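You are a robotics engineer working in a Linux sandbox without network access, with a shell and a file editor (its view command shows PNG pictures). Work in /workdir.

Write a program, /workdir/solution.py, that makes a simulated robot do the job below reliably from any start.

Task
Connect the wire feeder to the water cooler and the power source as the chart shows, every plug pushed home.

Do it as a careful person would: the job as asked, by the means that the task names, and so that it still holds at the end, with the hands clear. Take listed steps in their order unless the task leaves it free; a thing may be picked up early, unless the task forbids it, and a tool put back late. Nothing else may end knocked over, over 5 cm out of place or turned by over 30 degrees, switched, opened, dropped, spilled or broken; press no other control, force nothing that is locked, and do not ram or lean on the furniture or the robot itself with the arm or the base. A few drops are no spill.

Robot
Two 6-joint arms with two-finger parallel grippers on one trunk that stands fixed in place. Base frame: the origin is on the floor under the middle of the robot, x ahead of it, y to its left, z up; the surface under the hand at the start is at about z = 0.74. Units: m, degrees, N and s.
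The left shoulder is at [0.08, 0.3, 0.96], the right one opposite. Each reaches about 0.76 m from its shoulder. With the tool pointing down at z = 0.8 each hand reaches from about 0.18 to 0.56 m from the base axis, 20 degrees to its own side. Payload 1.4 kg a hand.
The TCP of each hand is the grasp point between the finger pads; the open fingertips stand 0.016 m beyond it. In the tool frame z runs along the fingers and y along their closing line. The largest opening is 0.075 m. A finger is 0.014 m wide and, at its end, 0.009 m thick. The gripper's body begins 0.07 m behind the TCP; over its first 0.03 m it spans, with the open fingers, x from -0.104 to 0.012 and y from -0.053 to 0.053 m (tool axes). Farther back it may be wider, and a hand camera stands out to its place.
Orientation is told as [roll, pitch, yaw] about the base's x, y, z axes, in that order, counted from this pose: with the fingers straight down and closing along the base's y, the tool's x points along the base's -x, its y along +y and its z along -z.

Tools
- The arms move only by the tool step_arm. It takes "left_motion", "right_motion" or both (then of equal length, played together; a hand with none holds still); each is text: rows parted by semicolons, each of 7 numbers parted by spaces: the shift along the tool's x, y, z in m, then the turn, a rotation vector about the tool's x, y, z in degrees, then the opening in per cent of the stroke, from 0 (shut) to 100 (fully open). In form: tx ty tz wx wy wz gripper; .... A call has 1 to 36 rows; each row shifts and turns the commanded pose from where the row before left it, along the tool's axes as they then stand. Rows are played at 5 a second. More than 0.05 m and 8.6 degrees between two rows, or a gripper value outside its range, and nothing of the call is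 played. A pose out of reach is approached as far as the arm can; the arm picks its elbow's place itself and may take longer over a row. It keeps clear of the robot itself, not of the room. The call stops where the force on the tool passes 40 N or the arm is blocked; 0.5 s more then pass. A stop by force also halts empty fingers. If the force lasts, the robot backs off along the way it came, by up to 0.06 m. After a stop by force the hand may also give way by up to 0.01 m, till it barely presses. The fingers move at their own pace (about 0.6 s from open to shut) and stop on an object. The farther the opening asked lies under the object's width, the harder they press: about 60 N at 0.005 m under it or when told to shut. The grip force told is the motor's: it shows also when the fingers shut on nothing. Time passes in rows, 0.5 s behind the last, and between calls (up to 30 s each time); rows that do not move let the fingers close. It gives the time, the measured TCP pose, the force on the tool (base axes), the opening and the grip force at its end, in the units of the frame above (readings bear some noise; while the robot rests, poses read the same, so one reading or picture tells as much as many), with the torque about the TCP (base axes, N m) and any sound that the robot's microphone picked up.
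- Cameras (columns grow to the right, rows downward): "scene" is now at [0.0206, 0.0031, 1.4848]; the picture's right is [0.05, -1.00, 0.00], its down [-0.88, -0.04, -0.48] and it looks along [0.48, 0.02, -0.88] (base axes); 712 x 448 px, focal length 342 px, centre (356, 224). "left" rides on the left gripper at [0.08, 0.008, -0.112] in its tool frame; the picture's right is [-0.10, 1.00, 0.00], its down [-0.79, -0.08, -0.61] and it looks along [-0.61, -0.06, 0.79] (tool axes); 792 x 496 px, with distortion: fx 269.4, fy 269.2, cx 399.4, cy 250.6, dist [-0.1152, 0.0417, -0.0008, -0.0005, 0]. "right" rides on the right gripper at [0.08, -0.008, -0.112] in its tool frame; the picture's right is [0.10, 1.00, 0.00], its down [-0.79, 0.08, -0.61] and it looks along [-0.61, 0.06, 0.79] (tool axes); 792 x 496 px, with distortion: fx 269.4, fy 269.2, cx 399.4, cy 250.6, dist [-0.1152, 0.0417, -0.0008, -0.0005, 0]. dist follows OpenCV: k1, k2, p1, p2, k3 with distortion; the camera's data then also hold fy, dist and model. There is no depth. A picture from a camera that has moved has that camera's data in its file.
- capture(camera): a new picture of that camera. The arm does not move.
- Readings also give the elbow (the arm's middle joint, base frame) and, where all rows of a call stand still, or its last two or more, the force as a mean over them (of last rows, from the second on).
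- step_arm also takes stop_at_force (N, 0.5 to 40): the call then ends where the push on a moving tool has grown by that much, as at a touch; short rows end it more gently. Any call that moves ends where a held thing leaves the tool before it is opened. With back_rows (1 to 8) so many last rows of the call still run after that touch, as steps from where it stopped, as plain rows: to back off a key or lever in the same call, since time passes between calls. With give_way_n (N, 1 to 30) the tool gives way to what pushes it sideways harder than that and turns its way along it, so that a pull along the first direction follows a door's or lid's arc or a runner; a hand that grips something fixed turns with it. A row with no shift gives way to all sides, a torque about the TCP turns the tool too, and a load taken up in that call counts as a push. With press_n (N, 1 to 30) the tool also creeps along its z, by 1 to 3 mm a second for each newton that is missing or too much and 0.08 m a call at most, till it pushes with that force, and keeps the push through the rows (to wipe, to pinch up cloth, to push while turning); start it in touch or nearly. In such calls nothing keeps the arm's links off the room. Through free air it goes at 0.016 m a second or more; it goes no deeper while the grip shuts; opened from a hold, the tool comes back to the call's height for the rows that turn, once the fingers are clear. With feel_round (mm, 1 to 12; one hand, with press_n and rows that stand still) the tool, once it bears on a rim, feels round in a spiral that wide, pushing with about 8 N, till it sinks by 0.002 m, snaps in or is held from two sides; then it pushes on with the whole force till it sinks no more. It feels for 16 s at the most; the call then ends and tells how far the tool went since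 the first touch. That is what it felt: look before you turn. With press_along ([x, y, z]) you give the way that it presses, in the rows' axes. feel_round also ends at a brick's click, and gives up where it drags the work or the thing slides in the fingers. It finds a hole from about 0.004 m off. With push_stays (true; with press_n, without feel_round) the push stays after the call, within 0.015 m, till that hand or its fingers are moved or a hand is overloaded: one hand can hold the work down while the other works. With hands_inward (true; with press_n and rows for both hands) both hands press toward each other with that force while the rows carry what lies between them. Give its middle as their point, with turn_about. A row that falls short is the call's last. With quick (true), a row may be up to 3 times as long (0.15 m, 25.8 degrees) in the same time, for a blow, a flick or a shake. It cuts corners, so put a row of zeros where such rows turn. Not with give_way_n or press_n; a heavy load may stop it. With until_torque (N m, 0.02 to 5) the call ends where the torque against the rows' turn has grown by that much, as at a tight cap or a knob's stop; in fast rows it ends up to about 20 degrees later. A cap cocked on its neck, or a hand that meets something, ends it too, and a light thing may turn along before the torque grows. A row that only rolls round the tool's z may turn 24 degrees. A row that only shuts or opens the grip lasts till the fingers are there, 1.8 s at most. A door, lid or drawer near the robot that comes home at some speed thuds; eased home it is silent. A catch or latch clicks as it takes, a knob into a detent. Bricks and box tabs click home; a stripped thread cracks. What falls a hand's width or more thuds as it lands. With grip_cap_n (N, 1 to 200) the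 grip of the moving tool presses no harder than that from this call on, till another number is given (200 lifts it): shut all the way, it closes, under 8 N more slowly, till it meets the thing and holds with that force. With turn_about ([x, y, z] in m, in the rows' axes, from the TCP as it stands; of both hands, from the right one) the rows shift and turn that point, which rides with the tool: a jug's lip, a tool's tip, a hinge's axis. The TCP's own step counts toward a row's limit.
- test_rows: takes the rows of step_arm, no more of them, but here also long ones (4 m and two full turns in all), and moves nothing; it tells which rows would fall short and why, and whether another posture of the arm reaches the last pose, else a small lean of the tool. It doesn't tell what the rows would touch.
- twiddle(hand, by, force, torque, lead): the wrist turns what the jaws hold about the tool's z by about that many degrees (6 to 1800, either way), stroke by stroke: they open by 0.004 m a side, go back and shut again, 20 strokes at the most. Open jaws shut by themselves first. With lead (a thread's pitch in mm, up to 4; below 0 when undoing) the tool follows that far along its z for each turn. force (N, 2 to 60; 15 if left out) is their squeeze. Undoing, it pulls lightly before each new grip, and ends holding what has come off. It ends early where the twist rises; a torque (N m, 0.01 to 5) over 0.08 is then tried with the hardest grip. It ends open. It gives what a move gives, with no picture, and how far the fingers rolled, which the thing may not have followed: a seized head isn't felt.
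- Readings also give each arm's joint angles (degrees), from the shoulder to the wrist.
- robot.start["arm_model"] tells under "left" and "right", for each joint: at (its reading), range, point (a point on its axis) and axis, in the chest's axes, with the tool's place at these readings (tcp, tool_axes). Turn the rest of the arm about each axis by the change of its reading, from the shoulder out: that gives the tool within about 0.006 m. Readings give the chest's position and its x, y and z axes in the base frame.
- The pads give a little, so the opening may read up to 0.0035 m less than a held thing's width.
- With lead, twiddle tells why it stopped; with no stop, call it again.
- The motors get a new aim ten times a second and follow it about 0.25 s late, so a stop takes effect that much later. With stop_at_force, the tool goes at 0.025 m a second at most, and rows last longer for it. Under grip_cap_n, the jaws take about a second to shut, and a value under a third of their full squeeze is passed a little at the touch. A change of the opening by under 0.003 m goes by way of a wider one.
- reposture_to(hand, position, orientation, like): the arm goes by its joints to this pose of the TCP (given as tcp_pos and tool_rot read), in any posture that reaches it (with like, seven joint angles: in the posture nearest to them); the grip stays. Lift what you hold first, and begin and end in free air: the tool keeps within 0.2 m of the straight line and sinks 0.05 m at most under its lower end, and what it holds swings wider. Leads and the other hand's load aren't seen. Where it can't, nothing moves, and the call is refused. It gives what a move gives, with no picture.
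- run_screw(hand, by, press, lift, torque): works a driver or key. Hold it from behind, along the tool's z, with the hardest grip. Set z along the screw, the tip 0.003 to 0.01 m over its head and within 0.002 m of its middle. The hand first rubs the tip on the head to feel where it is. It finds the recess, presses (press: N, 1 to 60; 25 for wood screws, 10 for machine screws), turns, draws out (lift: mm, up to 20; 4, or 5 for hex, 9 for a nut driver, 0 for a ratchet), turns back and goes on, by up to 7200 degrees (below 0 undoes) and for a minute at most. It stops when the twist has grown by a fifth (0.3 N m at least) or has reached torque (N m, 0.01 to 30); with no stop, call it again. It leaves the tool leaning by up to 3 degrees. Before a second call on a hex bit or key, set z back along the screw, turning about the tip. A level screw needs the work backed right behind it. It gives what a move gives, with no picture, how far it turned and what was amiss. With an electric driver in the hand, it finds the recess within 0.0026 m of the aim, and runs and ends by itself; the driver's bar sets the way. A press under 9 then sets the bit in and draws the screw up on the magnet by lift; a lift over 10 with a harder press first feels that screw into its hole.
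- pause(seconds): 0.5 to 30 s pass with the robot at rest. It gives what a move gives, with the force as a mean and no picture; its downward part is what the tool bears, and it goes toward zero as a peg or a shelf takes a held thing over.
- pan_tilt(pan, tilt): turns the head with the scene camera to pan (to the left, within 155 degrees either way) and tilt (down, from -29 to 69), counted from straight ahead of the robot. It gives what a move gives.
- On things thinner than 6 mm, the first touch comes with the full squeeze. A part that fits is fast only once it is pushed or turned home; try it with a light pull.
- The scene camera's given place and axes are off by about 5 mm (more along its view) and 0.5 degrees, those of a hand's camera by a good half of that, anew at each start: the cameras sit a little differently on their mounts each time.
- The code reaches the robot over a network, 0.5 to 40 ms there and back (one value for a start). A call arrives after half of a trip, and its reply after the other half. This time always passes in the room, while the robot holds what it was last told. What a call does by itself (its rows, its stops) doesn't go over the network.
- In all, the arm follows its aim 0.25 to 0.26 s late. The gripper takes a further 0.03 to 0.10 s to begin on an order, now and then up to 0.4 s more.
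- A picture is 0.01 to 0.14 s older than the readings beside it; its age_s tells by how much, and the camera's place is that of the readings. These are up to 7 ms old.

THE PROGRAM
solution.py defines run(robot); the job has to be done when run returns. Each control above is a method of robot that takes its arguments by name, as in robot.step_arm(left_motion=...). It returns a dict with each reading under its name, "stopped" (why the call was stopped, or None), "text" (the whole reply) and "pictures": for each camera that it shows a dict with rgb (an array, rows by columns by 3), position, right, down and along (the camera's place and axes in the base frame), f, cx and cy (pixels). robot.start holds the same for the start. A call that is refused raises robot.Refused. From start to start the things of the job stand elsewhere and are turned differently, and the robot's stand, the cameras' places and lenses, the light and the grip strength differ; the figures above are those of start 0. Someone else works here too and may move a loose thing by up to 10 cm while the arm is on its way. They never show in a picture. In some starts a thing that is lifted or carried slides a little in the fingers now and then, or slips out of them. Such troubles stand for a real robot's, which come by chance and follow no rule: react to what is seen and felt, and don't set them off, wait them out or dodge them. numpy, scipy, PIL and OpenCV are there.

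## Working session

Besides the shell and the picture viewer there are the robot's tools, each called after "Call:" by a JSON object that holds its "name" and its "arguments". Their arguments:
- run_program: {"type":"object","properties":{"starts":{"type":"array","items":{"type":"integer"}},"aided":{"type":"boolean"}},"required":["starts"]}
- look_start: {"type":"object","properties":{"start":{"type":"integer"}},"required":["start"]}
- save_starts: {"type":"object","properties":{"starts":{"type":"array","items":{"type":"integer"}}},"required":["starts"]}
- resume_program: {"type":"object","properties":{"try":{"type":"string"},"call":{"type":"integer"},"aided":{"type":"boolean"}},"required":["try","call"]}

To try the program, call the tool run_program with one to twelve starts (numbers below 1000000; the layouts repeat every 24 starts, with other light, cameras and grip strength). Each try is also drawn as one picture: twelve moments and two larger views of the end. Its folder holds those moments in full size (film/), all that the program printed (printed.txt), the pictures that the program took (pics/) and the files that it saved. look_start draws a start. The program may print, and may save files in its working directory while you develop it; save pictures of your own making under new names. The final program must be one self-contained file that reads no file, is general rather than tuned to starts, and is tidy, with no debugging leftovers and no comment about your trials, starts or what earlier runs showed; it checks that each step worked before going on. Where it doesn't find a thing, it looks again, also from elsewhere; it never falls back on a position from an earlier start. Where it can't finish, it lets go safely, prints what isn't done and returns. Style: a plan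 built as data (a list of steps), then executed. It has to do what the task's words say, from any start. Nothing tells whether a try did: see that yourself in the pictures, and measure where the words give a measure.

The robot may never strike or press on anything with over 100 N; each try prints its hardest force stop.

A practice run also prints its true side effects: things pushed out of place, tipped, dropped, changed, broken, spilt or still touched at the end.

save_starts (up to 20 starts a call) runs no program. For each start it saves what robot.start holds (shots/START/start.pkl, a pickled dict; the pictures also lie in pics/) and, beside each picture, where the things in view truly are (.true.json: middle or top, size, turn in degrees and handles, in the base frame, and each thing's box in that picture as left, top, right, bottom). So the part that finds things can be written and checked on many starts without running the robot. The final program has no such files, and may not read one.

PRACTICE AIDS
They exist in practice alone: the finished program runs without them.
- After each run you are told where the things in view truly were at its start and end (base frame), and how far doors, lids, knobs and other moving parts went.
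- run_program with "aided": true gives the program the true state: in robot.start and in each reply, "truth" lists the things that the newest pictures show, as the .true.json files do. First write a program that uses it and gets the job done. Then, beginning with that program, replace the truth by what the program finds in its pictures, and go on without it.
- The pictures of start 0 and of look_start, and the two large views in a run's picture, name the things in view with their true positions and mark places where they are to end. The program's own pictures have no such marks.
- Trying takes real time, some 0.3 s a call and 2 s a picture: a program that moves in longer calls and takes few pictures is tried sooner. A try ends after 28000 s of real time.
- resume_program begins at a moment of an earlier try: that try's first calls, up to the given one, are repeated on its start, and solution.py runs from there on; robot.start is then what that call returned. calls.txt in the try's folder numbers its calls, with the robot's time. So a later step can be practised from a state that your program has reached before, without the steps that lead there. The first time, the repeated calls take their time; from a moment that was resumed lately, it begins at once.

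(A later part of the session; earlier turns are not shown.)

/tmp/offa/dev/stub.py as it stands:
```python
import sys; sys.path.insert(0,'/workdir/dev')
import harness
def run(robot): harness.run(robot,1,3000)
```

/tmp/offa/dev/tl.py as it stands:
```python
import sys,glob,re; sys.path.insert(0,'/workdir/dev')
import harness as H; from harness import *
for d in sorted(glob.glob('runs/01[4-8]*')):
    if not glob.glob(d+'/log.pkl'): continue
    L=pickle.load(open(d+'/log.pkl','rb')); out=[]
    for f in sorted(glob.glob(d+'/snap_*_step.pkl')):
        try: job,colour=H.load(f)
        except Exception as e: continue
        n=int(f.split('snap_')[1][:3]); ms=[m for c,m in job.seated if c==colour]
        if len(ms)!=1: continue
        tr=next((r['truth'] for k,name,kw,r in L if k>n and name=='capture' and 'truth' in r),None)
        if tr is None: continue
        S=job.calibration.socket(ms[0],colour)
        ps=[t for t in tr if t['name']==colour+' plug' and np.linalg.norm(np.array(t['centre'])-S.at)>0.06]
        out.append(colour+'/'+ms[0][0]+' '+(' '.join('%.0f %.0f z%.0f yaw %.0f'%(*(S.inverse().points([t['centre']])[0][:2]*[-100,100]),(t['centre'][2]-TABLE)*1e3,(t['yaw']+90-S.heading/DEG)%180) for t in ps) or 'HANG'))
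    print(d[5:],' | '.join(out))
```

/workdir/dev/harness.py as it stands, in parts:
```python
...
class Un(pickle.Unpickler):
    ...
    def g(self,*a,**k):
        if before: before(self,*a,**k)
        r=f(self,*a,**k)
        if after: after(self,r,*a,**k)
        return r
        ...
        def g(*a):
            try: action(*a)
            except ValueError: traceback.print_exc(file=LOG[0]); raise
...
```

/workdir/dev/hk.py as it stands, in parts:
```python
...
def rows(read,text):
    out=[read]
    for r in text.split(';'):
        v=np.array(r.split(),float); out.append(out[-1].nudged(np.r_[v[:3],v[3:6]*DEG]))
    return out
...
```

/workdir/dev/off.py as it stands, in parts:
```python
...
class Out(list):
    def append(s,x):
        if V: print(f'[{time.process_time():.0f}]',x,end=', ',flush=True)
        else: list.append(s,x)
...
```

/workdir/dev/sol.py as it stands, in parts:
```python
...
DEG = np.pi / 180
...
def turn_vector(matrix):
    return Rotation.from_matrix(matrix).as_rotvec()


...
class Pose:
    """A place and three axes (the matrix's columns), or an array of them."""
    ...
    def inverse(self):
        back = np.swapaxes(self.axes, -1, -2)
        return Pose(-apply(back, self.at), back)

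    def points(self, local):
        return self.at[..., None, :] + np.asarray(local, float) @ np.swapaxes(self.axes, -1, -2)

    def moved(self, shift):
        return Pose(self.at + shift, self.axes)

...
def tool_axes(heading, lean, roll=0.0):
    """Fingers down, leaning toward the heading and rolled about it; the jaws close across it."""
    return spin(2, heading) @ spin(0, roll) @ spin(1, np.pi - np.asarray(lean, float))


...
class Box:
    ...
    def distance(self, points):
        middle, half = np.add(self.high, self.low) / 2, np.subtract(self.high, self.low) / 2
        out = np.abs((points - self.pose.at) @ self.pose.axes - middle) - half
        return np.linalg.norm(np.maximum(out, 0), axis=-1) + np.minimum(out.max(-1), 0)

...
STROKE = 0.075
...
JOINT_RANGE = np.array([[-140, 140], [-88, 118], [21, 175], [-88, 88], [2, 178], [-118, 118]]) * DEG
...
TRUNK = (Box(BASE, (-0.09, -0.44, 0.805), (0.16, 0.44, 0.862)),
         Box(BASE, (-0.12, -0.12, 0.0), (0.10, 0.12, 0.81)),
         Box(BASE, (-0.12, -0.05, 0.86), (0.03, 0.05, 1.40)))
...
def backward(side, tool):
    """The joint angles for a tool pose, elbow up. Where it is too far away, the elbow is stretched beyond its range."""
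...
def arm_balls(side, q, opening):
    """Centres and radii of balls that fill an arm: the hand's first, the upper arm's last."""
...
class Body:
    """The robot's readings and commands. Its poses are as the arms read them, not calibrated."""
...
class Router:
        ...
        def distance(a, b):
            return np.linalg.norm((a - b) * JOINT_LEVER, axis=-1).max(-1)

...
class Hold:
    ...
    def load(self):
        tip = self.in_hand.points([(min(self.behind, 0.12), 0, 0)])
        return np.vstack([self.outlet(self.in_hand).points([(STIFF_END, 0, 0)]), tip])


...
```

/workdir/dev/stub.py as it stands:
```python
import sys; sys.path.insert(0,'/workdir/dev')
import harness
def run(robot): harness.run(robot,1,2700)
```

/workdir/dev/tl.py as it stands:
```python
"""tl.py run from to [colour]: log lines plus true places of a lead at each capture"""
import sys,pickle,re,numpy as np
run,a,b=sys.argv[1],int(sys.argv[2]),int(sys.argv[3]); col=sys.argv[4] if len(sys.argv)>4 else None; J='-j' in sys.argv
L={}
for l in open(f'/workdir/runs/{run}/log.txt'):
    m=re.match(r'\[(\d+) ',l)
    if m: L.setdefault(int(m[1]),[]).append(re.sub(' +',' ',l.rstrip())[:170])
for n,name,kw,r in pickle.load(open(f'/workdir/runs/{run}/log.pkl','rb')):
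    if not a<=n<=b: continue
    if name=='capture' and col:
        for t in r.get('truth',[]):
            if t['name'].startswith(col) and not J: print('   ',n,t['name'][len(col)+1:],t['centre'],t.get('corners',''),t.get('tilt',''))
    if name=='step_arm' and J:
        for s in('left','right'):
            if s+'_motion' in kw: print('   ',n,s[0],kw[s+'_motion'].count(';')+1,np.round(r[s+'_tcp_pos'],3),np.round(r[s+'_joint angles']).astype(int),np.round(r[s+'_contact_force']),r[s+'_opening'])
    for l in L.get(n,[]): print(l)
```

View /workdir/dev/g.png

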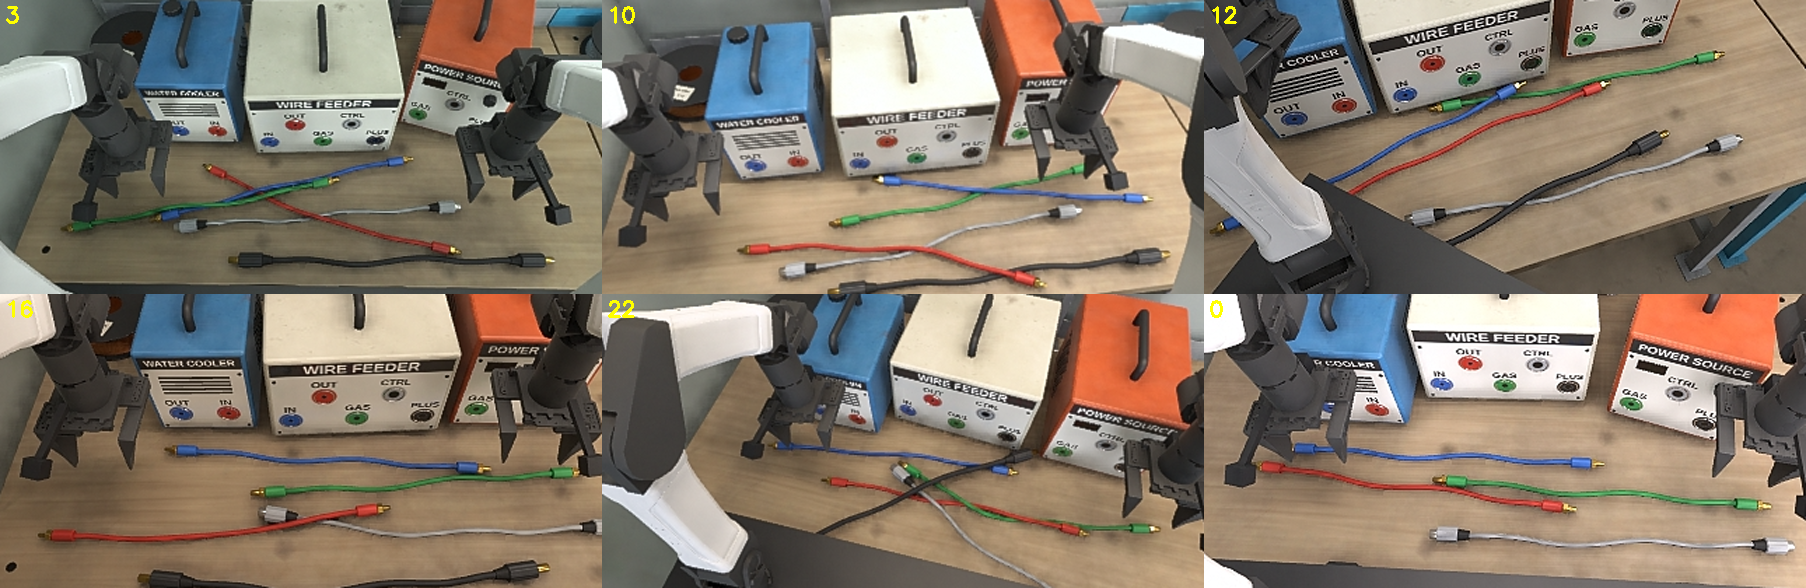

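```bash
cd /workdir/dev; python3 - <<'E'
import cv2,numpy as np,glob
d='/workdir/runs/033_start48/pics/'
print([f[-14:] for f in sorted(glob.glob(d+'*png'))[:14]])
fs=sorted(glob.glob(d+'*png'))
pick=[fs[6],fs[7],fs[8],fs[10]]
ims=[cv2.resize(cv2.imread(f),(792,496)) for f in pick]
cv2.imwrite('g.png',np.vstack([np.hstack(ims[:2]),np.hstack(ims[2:])]))
E
cat ../src/p2_view.py | sed -n 1,200p
```

```text
['s/000_left.png', '/000_right.png', '/000_scene.png', '/004_scene.png', 's/006_left.png', '/010_right.png', '/013_scene.png', '/016_right.png', 's/020_left.png', '/022_scene.png', '/025_right.png', 's/029_left.png', '/031_scene.png', '/034_right.png']
# ------------------------------------------------------------------------------ pictures

# Corners (mm, tool frame, from the pad) of the two convex pieces of a finger, and of the gripper.
FINGER_PIECES = MM * np.array([
    [(-7, 0, 14), (6, 0, 15), (6, 3, 15), (-7, 3, 14), (-26, 0, -14), (7, 0, -14), (7, 7, -14), (-26, 7, -14)],
    [(-26, 0, -14), (7, 0, -14), (7, 7, -14), (-26, 7, -14), (-55, 0, -56), (9, 0, -56), (9, 26, -56), (-55, 26, -56)]])
GRIPPER_PIECES = MM * np.array([grid((-60, 8), (-46, 46), (-86, -66)), grid((-75, -14), (-32, 32), (-170, -84))])
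FINGER_OUTLINE = MM * np.array([(-38.5, 0, -32), (-7, 0, 13.8), (6, 0, 14.6), (6, 2.7, 14.6), (7, 6.9, -13.6),
                                (7.5, 18.2, -42)])
RANDOM = np.random.default_rng(0)


def sample(image, uv):
    uv = np.asarray(uv, np.float32)
    flat = uv.reshape(-1, 2)
    rows = np.resize(flat, (-(-len(flat) // 1024), 1024, 2))
    out = cv2.remap(image, rows, None, cv2.INTER_LINEAR, borderMode=cv2.BORDER_REPLICATE)
    return out.reshape((-1,) + image.shape[2:])[:len(flat)].reshape(uv.shape[:-1] + image.shape[2:])


def ramp(value, low, high):
    return np.clip((value - low) / (high - low), 0, 1)


def smooth(image, reach):
    small = cv2.resize(image, None, fx=0.25, fy=0.25, interpolation=cv2.INTER_AREA)
    return cv2.resize(cv2.GaussianBlur(small, (0, 0), reach / 4), image.shape[::-1])


def fill_hull(mask, uv, value=1):
    hull = cv2.convexHull(np.rint(np.clip(uv, -4000, 4000) * 16).astype(np.int32))
    cv2.fillConvexPoly(mask, hull, value, cv2.LINE_8, 4)


class View:
    """A picture with its camera's lens and pose (x right, y down, z along the view)."""

    def __init__(self, camera, picture):
        self.camera = camera
        self.rgb = np.asarray(picture["rgb"], np.float32)
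        self.size = np.array(self.rgb.shape[1::-1])
        self.focal = np.array([picture["f"], picture.get("fy", picture["f"])])
        self.centre = np.array([picture["cx"], picture["cy"]]) - 0.5
        self.lens = np.array(picture.get("dist", np.zeros(5)), float)
        axes = np.array([picture["right"], picture["down"], picture["along"]], float).T
        self.read = self.pose = Pose(np.array(picture["position"], float), Rotation.from_matrix(axes).as_matrix())
        self.shade = cv2.GaussianBlur(np.log(self.rgb.min(2) + 25), (0, 0), 0.7)
        self.robot = self.limbs = np.zeros(self.rgb.shape[:2], np.uint8)
        self.looks = {}

    def pixels(self, local):
        """Where points given in the camera's frame fall, and whether that is inside the picture."""
        flat = local[..., :2] / np.maximum(local[..., 2:], 0.005)
        r2 = np.minimum((flat ** 2).sum(-1, keepdims=True), 5)
        k1, k2, p1, p2 = self.lens[:4]
        skew = np.array([p2, p1])
        bent = flat * (1 + k1 * r2 + k2 * r2 ** 2 + 2 * (flat @ skew)[..., None]) + skew * r2
        uv = bent * self.focal + self.centre
        return uv, (local[..., 2] > 0.02) & (uv > 2).all(-1) & (uv < self.size - 3).all(-1)

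    def project(self, points):
        return self.pixels((points - self.pose.at) @ self.pose.axes)

    def rays_at(self, uv):
        matrix = np.array([[self.focal[0], 0, self.centre[0]], [0, self.focal[1], self.centre[1]], [0, 0, 1]])
        flat = cv2.undistortPoints(np.asarray(uv, float).reshape(-1, 1, 2), matrix, self.lens).reshape(uv.shape)
        return np.concatenate([flat, np.ones_like(flat[..., :1])], -1) @ self.pose.axes.T

    def rays(self, step):
        """The direction of every step-th pixel's ray."""
        return self.rays_at(np.dstack(np.meshgrid(*((np.arange(n // step) + 0.5) * step - 0.5 for n in self.size))))

    def enlarged(self, small):
        return cv2.resize(small.astype(np.uint8), tuple(int(n) for n in self.size), interpolation=cv2.INTER_NEAREST)

    def mark_hand(self, mount, opening):
        """Marks the pixels that the camera's own gripper covers."""
        finger = FINGER_PIECES + [0, opening / 2, 0]
        for piece in [*finger, *(finger * [1, -1, 1]), *GRIPPER_PIECES]:
            fill_hull(self.limbs, self.pixels((piece - mount.at) @ mount.axes)[0])

    def mark_balls(self, centres, radii):
        local = (centres - self.pose.at) @ self.pose.axes
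        for uv, depth, radius in zip(self.pixels(local)[0], local[:, 2], radii):
            if depth > 0.05 and np.abs(uv).max() < 2000:
                cv2.circle(self.limbs, (int(uv[0]), int(uv[1])), int(self.focal[0] * radius / depth), 1, -1)

    def mark_trunk(self):
        rays = self.rays(2)
        self.robot = self.limbs | self.enlarged(np.any([box.hit_by(self.pose.at, rays) < np.inf for box in TRUNK[:2]], 0))

    def classify(self):
        """For each look a map from 0 to 1, judged against the colour of the wooden bench."""
        logs = np.log(cv2.GaussianBlur(self.rgb, (0, 0), 0.6) + 10)
        tint = np.dstack([logs[..., 0] - logs[..., 1], logs[..., 2] - logs[..., 1], logs[..., 1]])
        rays = self.rays(4)
        ground = self.pose.at + rays * ((TABLE - self.pose.at[2]) / np.minimum(rays[..., 2:], -1e-3))
        near = (np.hypot(ground[..., 0] - 0.3, ground[..., 1]) < 0.55) & (self.robot[2::4, 2::4] == 0)
        bench = tint[2::4, 2::4][near if near.sum() > 200 else self.robot[2::4, 2::4] == 0]
        wood = np.array([0.17, -0.28, 5.0])
        for width in (0.15, 0.1, 0.06):
            close = np.hypot(*(bench - wood)[:, :2].T) < width
            if close.sum() > 20:
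                wood = np.median(bench[close], 0)
        red, blue, bright = np.moveaxis(tint - wood.astype(np.float32), -1, 0)
        woody = ramp(np.hypot(red, blue), 0.17, 0.08)
        reach = self.focal[0] * (0.025 if self.camera == "scene" else 0.06)
        bright = bright - smooth(bright * woody ** 4, reach) / (smooth(woody ** 4, reach) + 0.01)
        speck = cv2.getStructuringElement(cv2.MORPH_ELLIPSE, (5, 5))
        bluish = ramp(blue - 0.5 * red, 0.38, 0.72) * ramp(red, -0.1, -0.25)
        colourless = ramp(np.hypot(red + 0.1, blue - 0.15), 0.3, 0.2) * ramp(cv2.dilate(bluish, speck), 0.7, 0.3)
        neutral = colourless * ramp(blue - red - 0.25 * np.minimum(bright + 0.2, 0), 0.07, 0.22)
        dark = cv2.morphologyEx(ramp(bright, -0.05, -0.3) * neutral, cv2.MORPH_CLOSE, speck)
        self.looks = {
            "red": ramp(red, 0.2, 0.6) * ramp(blue, -0.45, -0.2),
            "green": ramp(red + 0.5 * blue, -0.2, -0.55) * ramp(red, -0.2, -0.45) * ramp(blue, 0.2, 0.0),
            "blue": bluish,
            "brass": ramp(blue, -0.08, -0.3) * ramp(np.abs(red), 0.45, 0.25),
            "light": neutral * (1 - dark),
            "dark": neutral * dark,
            "neutral": neutral,
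            "wood": woody * ramp(bright, -0.9, -0.55),
        }
        contrast = self.shade - smooth(self.shade, reach)
        self.looks.update(paper=ramp(contrast, -0.05, 0.2), ink=ramp(contrast, -0.05, -0.4))

    def evidence(self, hidden, doubt):
        """For each look, a map that is positive where a pixel has it and 0 where it is hidden."""
        return {look: np.where(hidden, np.float32(0), share - doubt) for look, share in self.looks.items()}

    def evidence_aloft(self):
        """The same for what hangs in the air, where one side of a thing is in shadow and a glare pales the other."""
        looks, colours = self.looks, ("red", "green", "blue")
        pale = 1 - np.max([looks[look] for look in ("wood", "brass", *colours)], 0)
        disc = cv2.getStructuringElement(cv2.MORPH_ELLIPSE, (11, 11))
        shares = dict(looks, light=looks["neutral"], dark=np.maximum(looks["dark"], 0.7 * looks["neutral"]))
        for look in colours:
            shares[look] = np.maximum(looks[look], 0.7 * np.minimum(pale + looks[look], cv2.dilate(looks[look], disc)))
        return {look: np.where(self.limbs if look in (*colours, "brass") else self.robot, np.float32(0), share - 0.5)
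                for look, share in shares.items()}


def climb(score, starts, spread, rounds=7, keep=12, brood=25):
    """Searches for the highest score, from many starts and then ever closer round the best."""
    crowd = np.atleast_2d(starts)
    for shrink in 0.65 ** np.arange(rounds):
        best = crowd[np.argsort(-score(crowd))[:keep]]
        young = np.repeat(best, brood * keep // len(best), 0)
        crowd = np.vstack([best, young + shrink * RANDOM.normal(size=young.shape) * spread])
    marks = score(crowd)
    return crowd[np.argmax(marks)], marks.max()


def outline(corners, step):
    """Points along a line through the corners, each with a second one a little farther on."""
    points = []
    for a, b in zip(corners[:-1], corners[1:]):
        count = max(1, round(np.linalg.norm(b - a) / step))
        at = a + (np.arange(count)[:, None] + 0.5) / count * (b - a)
        points.append(np.stack([at, at + 0.01 * step * unit(b - a)], 1))
    return np.vstack(points)


def edge_normals(view, edges):
    """The edges' pixels, the normals from their dark side to their bright side, and which are in view."""
    uv, inside = view.pixels(edges)
    along = unit(uv[:, 1] - uv[:, 0] + 1e-12)
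    return uv[:, 0], np.stack([-along[:, 1], along[:, 0]], -1), inside[:, 0]


def fit_edges(view, edges_at, information, x, spans, hidden=None):
    """Finds the x that lays the model edges_at(x) on the picture's edges; x's prior is about zero.

    Returns x, the information on it, and the numbers of edge points that match and that are in view.
    """
    for span in spans:
        uv, normal, usable = edge_normals(view, edges_at(x))
        if hidden is not None:
            usable &= sample(hidden, uv) == 0
        offsets = np.arange(-span - 1, span + 1.01, 0.5)
        profile = sample(view.shade, uv[:, None] + normal[:, None] * offsets[:, None])
        rise, offsets = profile[:, 2:] - profile[:, :-2], offsets[2:-2]
        peak = np.argmax(rise[:, 1:-1] * np.exp(-0.5 * (offsets / span) ** 2), 1)
        before, top, after = (rise[np.arange(len(uv)), peak + k] for k in range(3))
        found = usable & (top > 0.04) & (top >= before) & (top >= after)
        shift = offsets[peak] + 0.25 * (before - after) / np.minimum(before - 2 * top + after, -1e-6)

        def misfit(at):
            return (((view.pixels(edges_at(at)[:, 0])[0] - uv) * normal).sum(1) - shift)[found]

        error = misfit(x)
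        slope = np.stack([(misfit(x + 1e-5 * e) - error) / 1e-5 for e in np.eye(len(x))], 1)
        for _ in range(4):
            weight = 0.5 / (1 + (error / (0.4 * span)) ** 2) ** 2
            total = information + slope.T @ (slope * weight[:, None])
            step = np.linalg.solve(total, -slope.T @ (weight * error) - information @ x)
            x, error = x + step, error + slope @ step
    return x, total, int((np.abs(error) < 0.9).sum()), int(usable.sum())
```

View /workdir/dev/g.png

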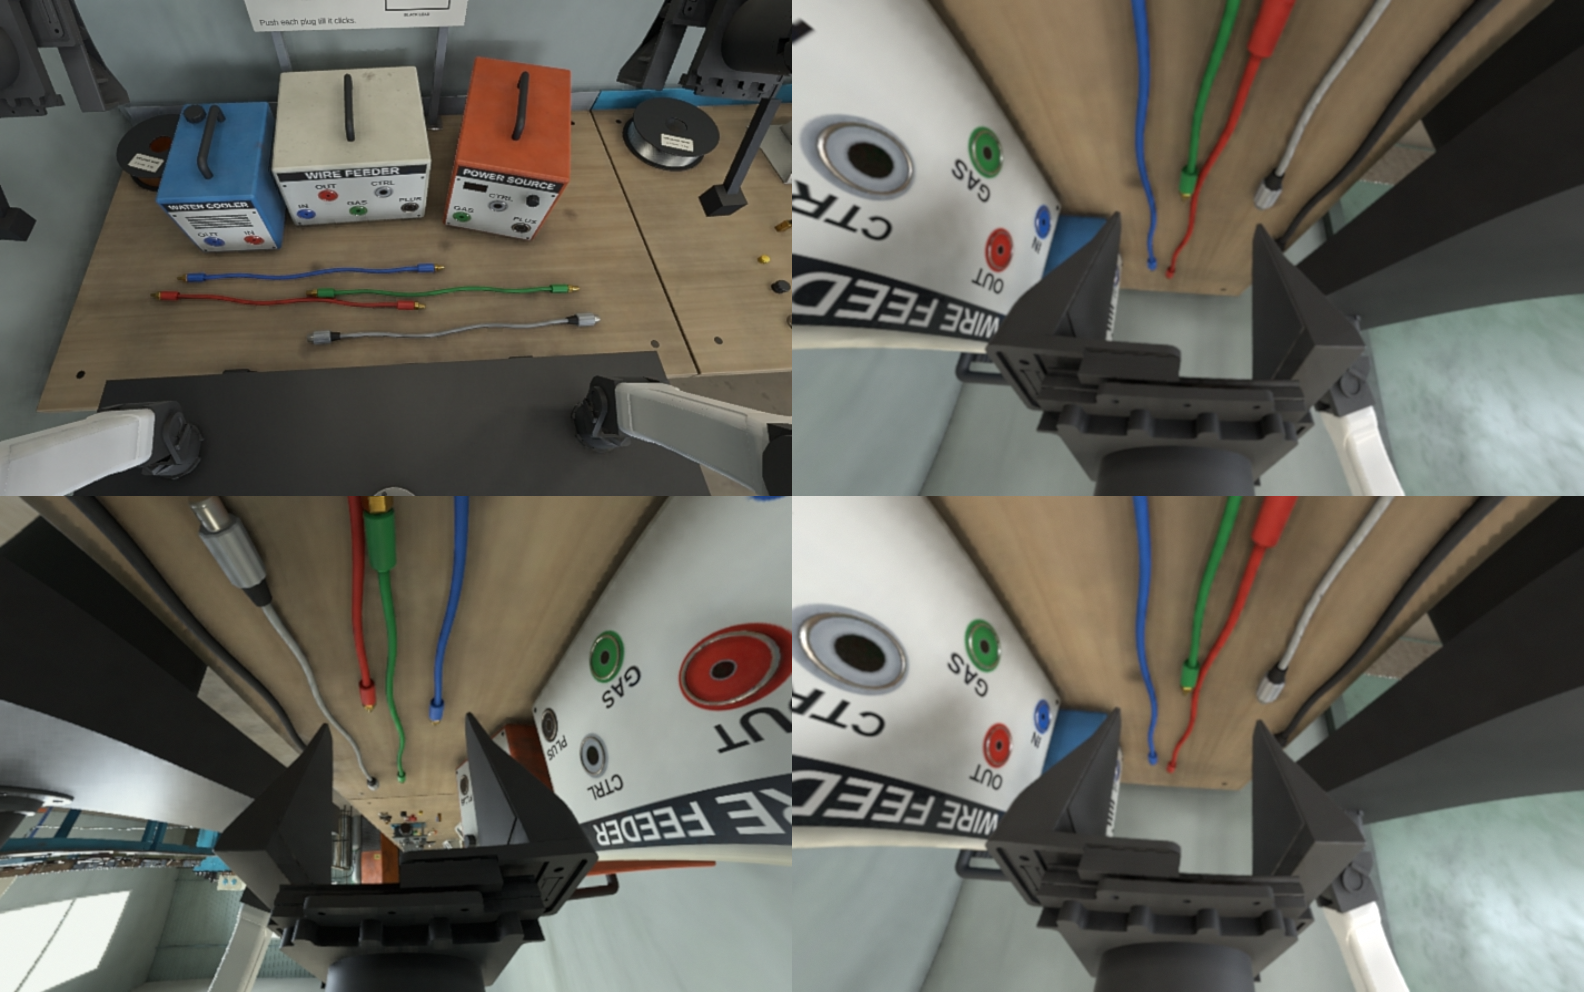

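```bash
cd /workdir/dev; python3 tl.py 033_start48 644 666 black -j | cut -c1-150;  python3 - <<'E'
import cv2,numpy as np,glob
d='/workdir/runs/033_start48/pics/'
import pickle
L=pickle.load(open('/workdir/runs/033_start48/log.pkl','rb'))
caps=[(n,kw['camera']) for n,name,kw,r in L if name=='capture']
fs=sorted(glob.glob(d+'*png'))[3:]
m=dict(zip([c[0] for c in caps],fs)); print(len(caps),len(fs),[(n,m[n][-13:]) for n in m if 640<n<666])
pick=[m[n] for n in m if 644<n<666 and 'scene' not in m[n]]
pick=[pick[1],pick[-1]]
ims=[cv2.resize(cv2.imread(f),(792,496)) for f in pick]
cv2.imwrite('g.png',np.hstack(ims[:2]))
E
```

```text
    645 r 14 [ 0.376 -0.301  1.202] [  0 -15   0  79  61  89   0] [-1. -1. -2.] 0.0311
[645 1169s] hold L 31/+23@88 s34 l0 r30 m-8 match 0.32 T(7 1.6 0.0) tilt 90
    646 l 17 [0.217 0.263 0.824] [  1  18   0 131  62  93  89] [ 0. -0.  1.] 0.0389
[647 1176s] look left False drift [0. 0. 0.] [0. 0. 0.] [-0.7 0.2 0.5 -0.3 -2.6 -0. ]
[647 1176s] BLIND [0. 0.] 0.0
    648 l 3 [0.204 0.269 0.795] [ -1  22   0 135  54  94  88] [ 0. -1. -0.] 0.0389
    649 l 8 [0.19  0.275 0.769] [ -2  26   0 140  46  95  86] [ 0. -2.  1.] 0.0389
[649 1181s] | left hand out of reach, approached as far as the arm can: row 8 (row 8: the arm would meet the robot's body; short by 0.
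    650 l 2 [0.187 0.275 0.771] [ -2  26   0 140  47  95  86] [0. 0. 3.] 0.0222
[650 1182s] shut 0.0222 F [0.1 0.1 2.9] tool err [-1.7 -0.9 6.4] [-1.1 0.3 -0.1]
    651 l 3 [0.195 0.271 0.784] [ -1  23   0 138  50  94  87] [0. 1. 0.] 0.0
[651 1183s] | stopped in row 3 (left hand): the held thing left the tool; the commanded pose is now the measured one
[651 1183s] !! Setback: a move was stopped in row 3 (left hand): the held thing left the tool; the commanded pose is now the measured one
[651 1183s] !! The black lead has slipped, and the left hand gives it up.
    652 l 2 [0.196 0.271 0.784] [ -1  23   0 138  50  94  87] [ 0. -1.  0.] 0.0149
    653 l 18 [0.375 0.302 1.207] [  0 -15   0  77  62  90   0] [ 1. -1.  2.] 0.0149
    655 r 14 [0.351 0.005 0.875] [ 44  26   0  96  40  72 -50] [-1. -2. -1.] 0.0311
    657 r 14 [ 0.376 -0.297  1.208] [  1 -14   0  77  63  90   0] [-1.  0. -3.] 0.0311
    658 l 14 [0.312 0.08  0.878] [ 37   8   0 120  34  70 -49] [-1.  0.  0.] 0.0149
    660 l 14 [0.376 0.299 1.203] [  0 -15   0  79  61  90   0] [-1. -1. -3.] 0.0149
[660 1212s] hold R 33/-26@-90 s34 l0 r-30 m-18 match 0.25 T(34 -3.5 0.0) tilt 90
    661 r 17 [ 0.214 -0.21   0.824] [ 13  22   0 127  63  87  93] [-2.  0.  1.] 0.0388
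[662 1219s] look right False drift [-0. -0. -0.] [0. 0. 0.] [ 1. 0.8 0.5 -3.1 2.8 -6.3]
[662 1219s] BLIND [0. 0.] 0.0
    663 r 3 [ 0.203 -0.213  0.8  ] [ 13  24   0 132  57  87  93] [0. 0. 1.] 0.0388
    664 r 8 [ 0.189 -0.218  0.776] [ 12  27   0 136  49  87  93] [ 0. -0.  0.] 0.0388
[664 1224s] | right hand out of reach, approached as far as the arm can: row 7 (row 7: the arm would meet the robot's body; short by 0
    665 r 2 [ 0.189 -0.218  0.776] [ 12  27   0 136  49  87  93] [0. 1. 1.] 0.0
[665 1225s] shut 0.0 F [0.4 0.6 1.1] tool err [-2.3 4.8 7.5] [0.3 0.4 0.2]
[665 1225s] !! Setback: the fingers did not close on it alone
    666 r 2 [ 0.189 -0.218  0.776] [ 12  27   0 136  49  87  93] [-0. -1.  0.] 0.015
172 172 [(642, '691_scene.png'), (644, '693_right.png'), (647, '/696_left.png'), (654, '703_scene.png'), (656, '705_right.png'), (659, '/708_left.png'), (662, '711_right.png')]
```

View /workdir/dev/g.png

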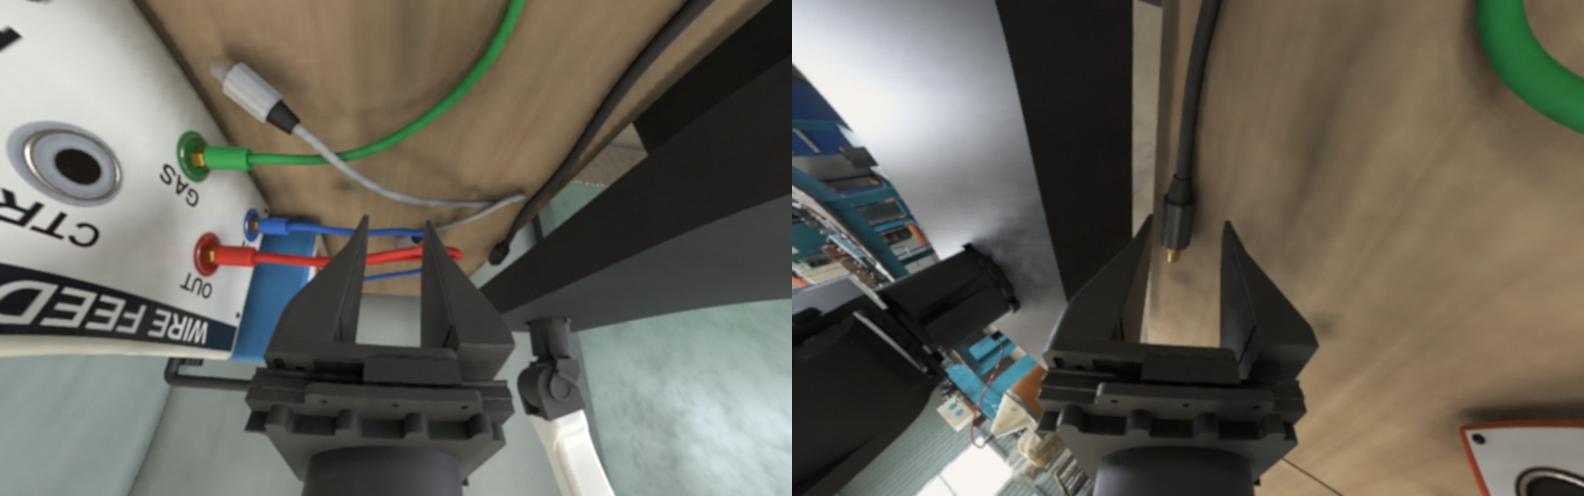

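```bash
cd /workdir; cat > solution.py <<'E'
import sys,pickle; sys.path.insert(0,'/workdir/dev')
from sol import *
def run(robot):
    b=Body(robot); out=[]
    for heading in (90,65,-90,-65,0):
      for lean in (-40,-20,0,30):
        for roll in (0,15,30):
          for opening in (0.038,):
            if heading==0 and roll: continue
            ax=tool_axes(heading*DEG,lean*DEG,np.sign(heading)*roll*DEG)
            poses=[Pose(np.array([0.26-0.004*i,0.27,0.762]),ax) for i in range(30)]
            q=backward('left',poses[15])
            if (q<JOINT_RANGE[:,0]).any() or (q>JOINT_RANGE[:,1]).any(): continue
            last=b.read['left']; rows=[]
            for p in poses:
                s=last.inverse()@p; last=p; rows.append(' '.join(f'{v:.5f}' for v in (*s.at,*(turn_vector(s.axes)/DEG),100*opening/STROKE)))
            try: t=robot.test_rows(left_motion=';'.join(rows))['text']
            except robot.Refused as e: t='REF '+str(e)
            out.append((heading,lean,roll,opening,poses,t))
    pickle.dump(out,open('tr.pkl','wb')); print(out[0][-1][:900]); print(out[7][-1][:900])
E
```

```text
(no output)
```

Call:
{"name": "run_program", "arguments": {"starts": [0], "aided": true}}

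```text
start 0: the program ran to its end; ended at 1 s after 50 calls; force stops 0; side effects: none; picture: runs/036_start0/film.png
truly, at the start (base frame, m): blue hose middle [0.382, 0.149, 0.746]; blue plug middle [0.384, 0.397, 0.749], turned 178.0 degrees; blue plug middle [0.381, -0.099, 0.749], turned 176.0 degrees; red hose middle [0.323, 0.195, 0.746]; red plug middle [0.347, 0.441, 0.749], turned 172.0 degrees; red plug middle [0.299, -0.052, 0.749], turned 173.0 degrees; green hose middle [0.328, -0.118, 0.746]; green plug middle [0.336, 0.13, 0.749], turned 177.0 degrees; green plug middle [0.32, -0.367, 0.749], turned 174.0 degrees; grey lead middle [0.246, -0.133, 0.746]; grey plug middle [0.244, 0.118, 0.752], turned -179.0 degrees; grey plug middle [0.252, -0.384, 0.752], turned 1.0 degrees; black lead middle [0.176, 0.014, 0.748]; black plug middle [0.179, 0.275, 0.753], turned -1.0 degrees; black plug middle [0.174, -0.247, 0.753], turned 180.0 degrees; water cooler middle [0.56, 0.3, 0.861], turned -90.0 degrees
truly, at the end (base frame, m): blue hose middle [0.382, 0.149, 0.746]; blue plug middle [0.384, 0.397, 0.749], turned 178.0 degrees; blue plug middle [0.381, -0.099, 0.749], turned 176.0 degrees; red hose middle [0.323, 0.195, 0.746]; red plug middle [0.347, 0.441, 0.749], turned 172.0 degrees; red plug middle [0.299, -0.052, 0.749], turned 173.0 degrees; green hose middle [0.328, -0.118, 0.746]; green plug middle [0.336, 0.13, 0.749], turned 177.0 degrees; green plug middle [0.32, -0.367, 0.749], turned 174.0 degrees; grey lead middle [0.246, -0.133, 0.746]; grey plug middle [0.244, 0.118, 0.752], turned -179.0 degrees; grey plug middle [0.252, -0.384, 0.752], turned 1.0 degrees; black lead middle [0.176, 0.014, 0.748];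 black plug middle [0.179, 0.275, 0.753], turned -1.0 degrees; black plug middle [0.174, -0.247, 0.753], turned 180.0 degrees; water cooler middle [0.56, 0.3, 0.861], turned -90.0 degrees
left hand would fall short: row 10, 11, 12, 13, 14, 15, 16, 17, 18, 19, 20, 21, 22, 23, 24, 25, 26, 27, 28, 29, 30 (row 10: the arm would meet the robot's body; short by 0.004 m and 0.0 degrees; no clear posture reaches the last pose from here)
left hand would fall short: row 13, 14, 15, 16, 17, 18, 19, 20, 21, 22, 23, 24, 25, 26, 27, 28, 29, 30 (row 13: the arm would meet the robot's body; short by 0.003 m and 0.0 degrees; no clear posture reaches the last pose from here)
```

```bash
cd /workdir/dev; cp stub.py ../solution.py; python3 - <<'E'
import sys,pickle,re; sys.path.insert(0,'/workdir/dev')
from sol import *
for h,l,r,o,poses,t in pickle.load(open('/workdir/runs/036_start0/tr.pkl','rb')):
    m=re.search(r'row (\d+): ([^;]*); short by ([\d.]+)',t)
    if not m: print(h,l,r,t[:60]); continue
    p=poses[int(m[1])-1].moved(np.array([float(m[3]),0,0])); c,rad=arm_balls('left',backward('left',p),o); g=TRUNK[0].distance(c)-rad; i=g.argmin()
    print(h,l,r,m[2][-12:],'x %.0f'%(p.at[0]*1e3),'gap %.0f'%(g.min()*1e3),np.rint(p.inverse().points(c[i:i+1])[0]*1e3).astype(int),end=' | ' if r<30 and h else '\n')
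E
sed -n 1,242p ../src/p3_calib.py | grep -n "def \|class " 
```

```text
90 -40 0 robot's body x 228 gap 14 [ -6  43 -74] | 90 -40 15 robot's body x 222 gap 18 [-35  43 -74] | 90 -40 30 robot's body x 219 gap 20 [-64  43 -74]
90 -20 0 robot's body x 228 gap 14 [ -6  43 -74] | 90 -20 15 robot's body x 222 gap 19 [-92  43 -74] | 90 -20 30 robot's body x 215 gap 26 [-92  43 -74]
90 0 0 robot's body x 228 gap 14 [ -6  43 -74] | 90 0 15 robot's body x 215 gap 22 [ -6  43 -74] | 90 0 30 robot's body x 206 gap 25 [ -4  31 -36]
90 30 15 robot's body x 218 gap 23 [ -6  43 -74] | 90 30 30 robot's body x 208 gap 26 [ -4  31 -36]
65 -40 0 robot's body x 212 gap 24 [ -6  43 -74] | 65 -40 15 robot's body x 206 gap 25 [ -4  31 -36] | 65 -40 30 robot's body x 199 gap 26 [ -4  31 -36]
65 -20 0 robot's body x 218 gap 21 [ -6  43 -74] | 65 -20 15 robot's body x 209 gap 24 [ -4  31 -36] | 65 -20 30 robot's body x 201 gap 26 [ -2  26 -10]
65 0 0 robot's body x 225 gap 18 [ -6  43 -74] | 65 0 15 robot's body x 213 gap 24 [ -4  31 -36] | 65 0 30 robot's body x 204 gap 26 [ -4  31 -36]
65 30 0 robot's body x 246 gap 14 [  85    0 -118] | 65 30 15 robot's body x 231 gap 13 [  85    0 -118] | 65 30 30 robot's body x 217 gap 12 [  85    0 -118]
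-90 -40 0 robot's body x 228 gap 14 [ -6 -43 -74] | -90 -40 15 robot's body x 222 gap 18 [-35 -43 -74] | -90 -40 30 robot's body x 219 gap 20 [-64 -43 -74]
-90 -20 0 robot's body x 228 gap 14 [ -6 -43 -74] | -90 -20 15 robot's body x 222 gap 19 [-92 -43 -74] | -90 -20 30 robot's body x 216 gap 27 [-92 -43 -74]
-90 0 0 robot's body x 228 gap 14 [ -6 -43 -74] | -90 0 15 robot's body x 216 gap 23 [ -6 -43 -74] | -90 0 30 robot's body x 206 gap 25 [ -4 -31 -36]
-90 30 0 robot's body x 228 gap 14 [ -6 -43 -74] | -90 30 15 robot's body x 218 gap 23 [ -6 -43 -74] | -90 30 30 robot's body x 208 gap 26 [ -4 -31 -36]
-65 -40 0 robot's body x 212 gap 24 [ -6 -43 -74] | -65 -40 15 robot's body x 206 gap 25 [ -4 -31 -36] | -65 -40 30 robot's body x 199 gap 26 [ -4 -31 -36]
-65 -20 0 robot's body x 218 gap 21 [ -6 -43 -74] | -65 -20 15 robot's body x 209 gap 24 [ -4 -31 -36] | -65 -20 30 robot's body x 201 gap 26 [ -2 -26 -10]
-65 0 0 robot's body x 225 gap 18 [ -6 -43 -74] | -65 0 15 robot's body x 213 gap 24 [ -4 -31 -36] | -65 0 30 robot's body x 204 gap 26 [ -4 -31 -36]
-65 30 0 robot's body x 238 gap 6 [  85    0 -118] | -65 30 15 robot's body x 224 gap 6 [  85    0 -118] | -65 30 30 robot's body x 211 gap 6 [  85    0 -118]
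0 -40 0 robot's body x 149 gap 12 [ -4  31 -36]
0 -20 0 robot's body x 162 gap 9 [ -4  31 -36]
0 0 0 robot's body x 204 gap 2 [  85    0 -118]
4:def panel_edges(design):
6:    def circle(u, v, radius, count):
10:    def line(*corners):
24:def panel_probes(design, from_above):
43:def machine_match(view, name, evidence, panels):
52:class Calibration:
68:    def __init__(self, first_tools, mounts):
75:    def panel(self, name, state=None):
80:    def front(self):
86:    def socket(self, name, colour):
90:    def stand(self, side, state=None):
96:    def true_joints(self, side, read, state=None):
99:    def read_joints(self, side, q):
102:    def tool(self, side, q, state=None):
105:    def joints(self, side, tool):
108:    def true_tool(self, side, read, state=None):
111:    def read_tool(self, side, tool):
114:    def balls(self, side, q, opening):
118:    def camera(self, view, state=None):
124:    def fit_mount(self, view, opening):
130:        def edges_at(x):
141:    def find_machines(self, view):
147:            def panel_at(x):
150:            def score(x):
153:            def fitted(place):
173:    def places_beside_feeder(self, name, way):
179:    def update(self, view, hidden, wide=False):
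193:        def camera_at(x):
196:        def edges_at(x):
211:    def rough_fit(self, view, camera_at, prior):
219:        def score(x):
227:    def boxes(self, seated):
```

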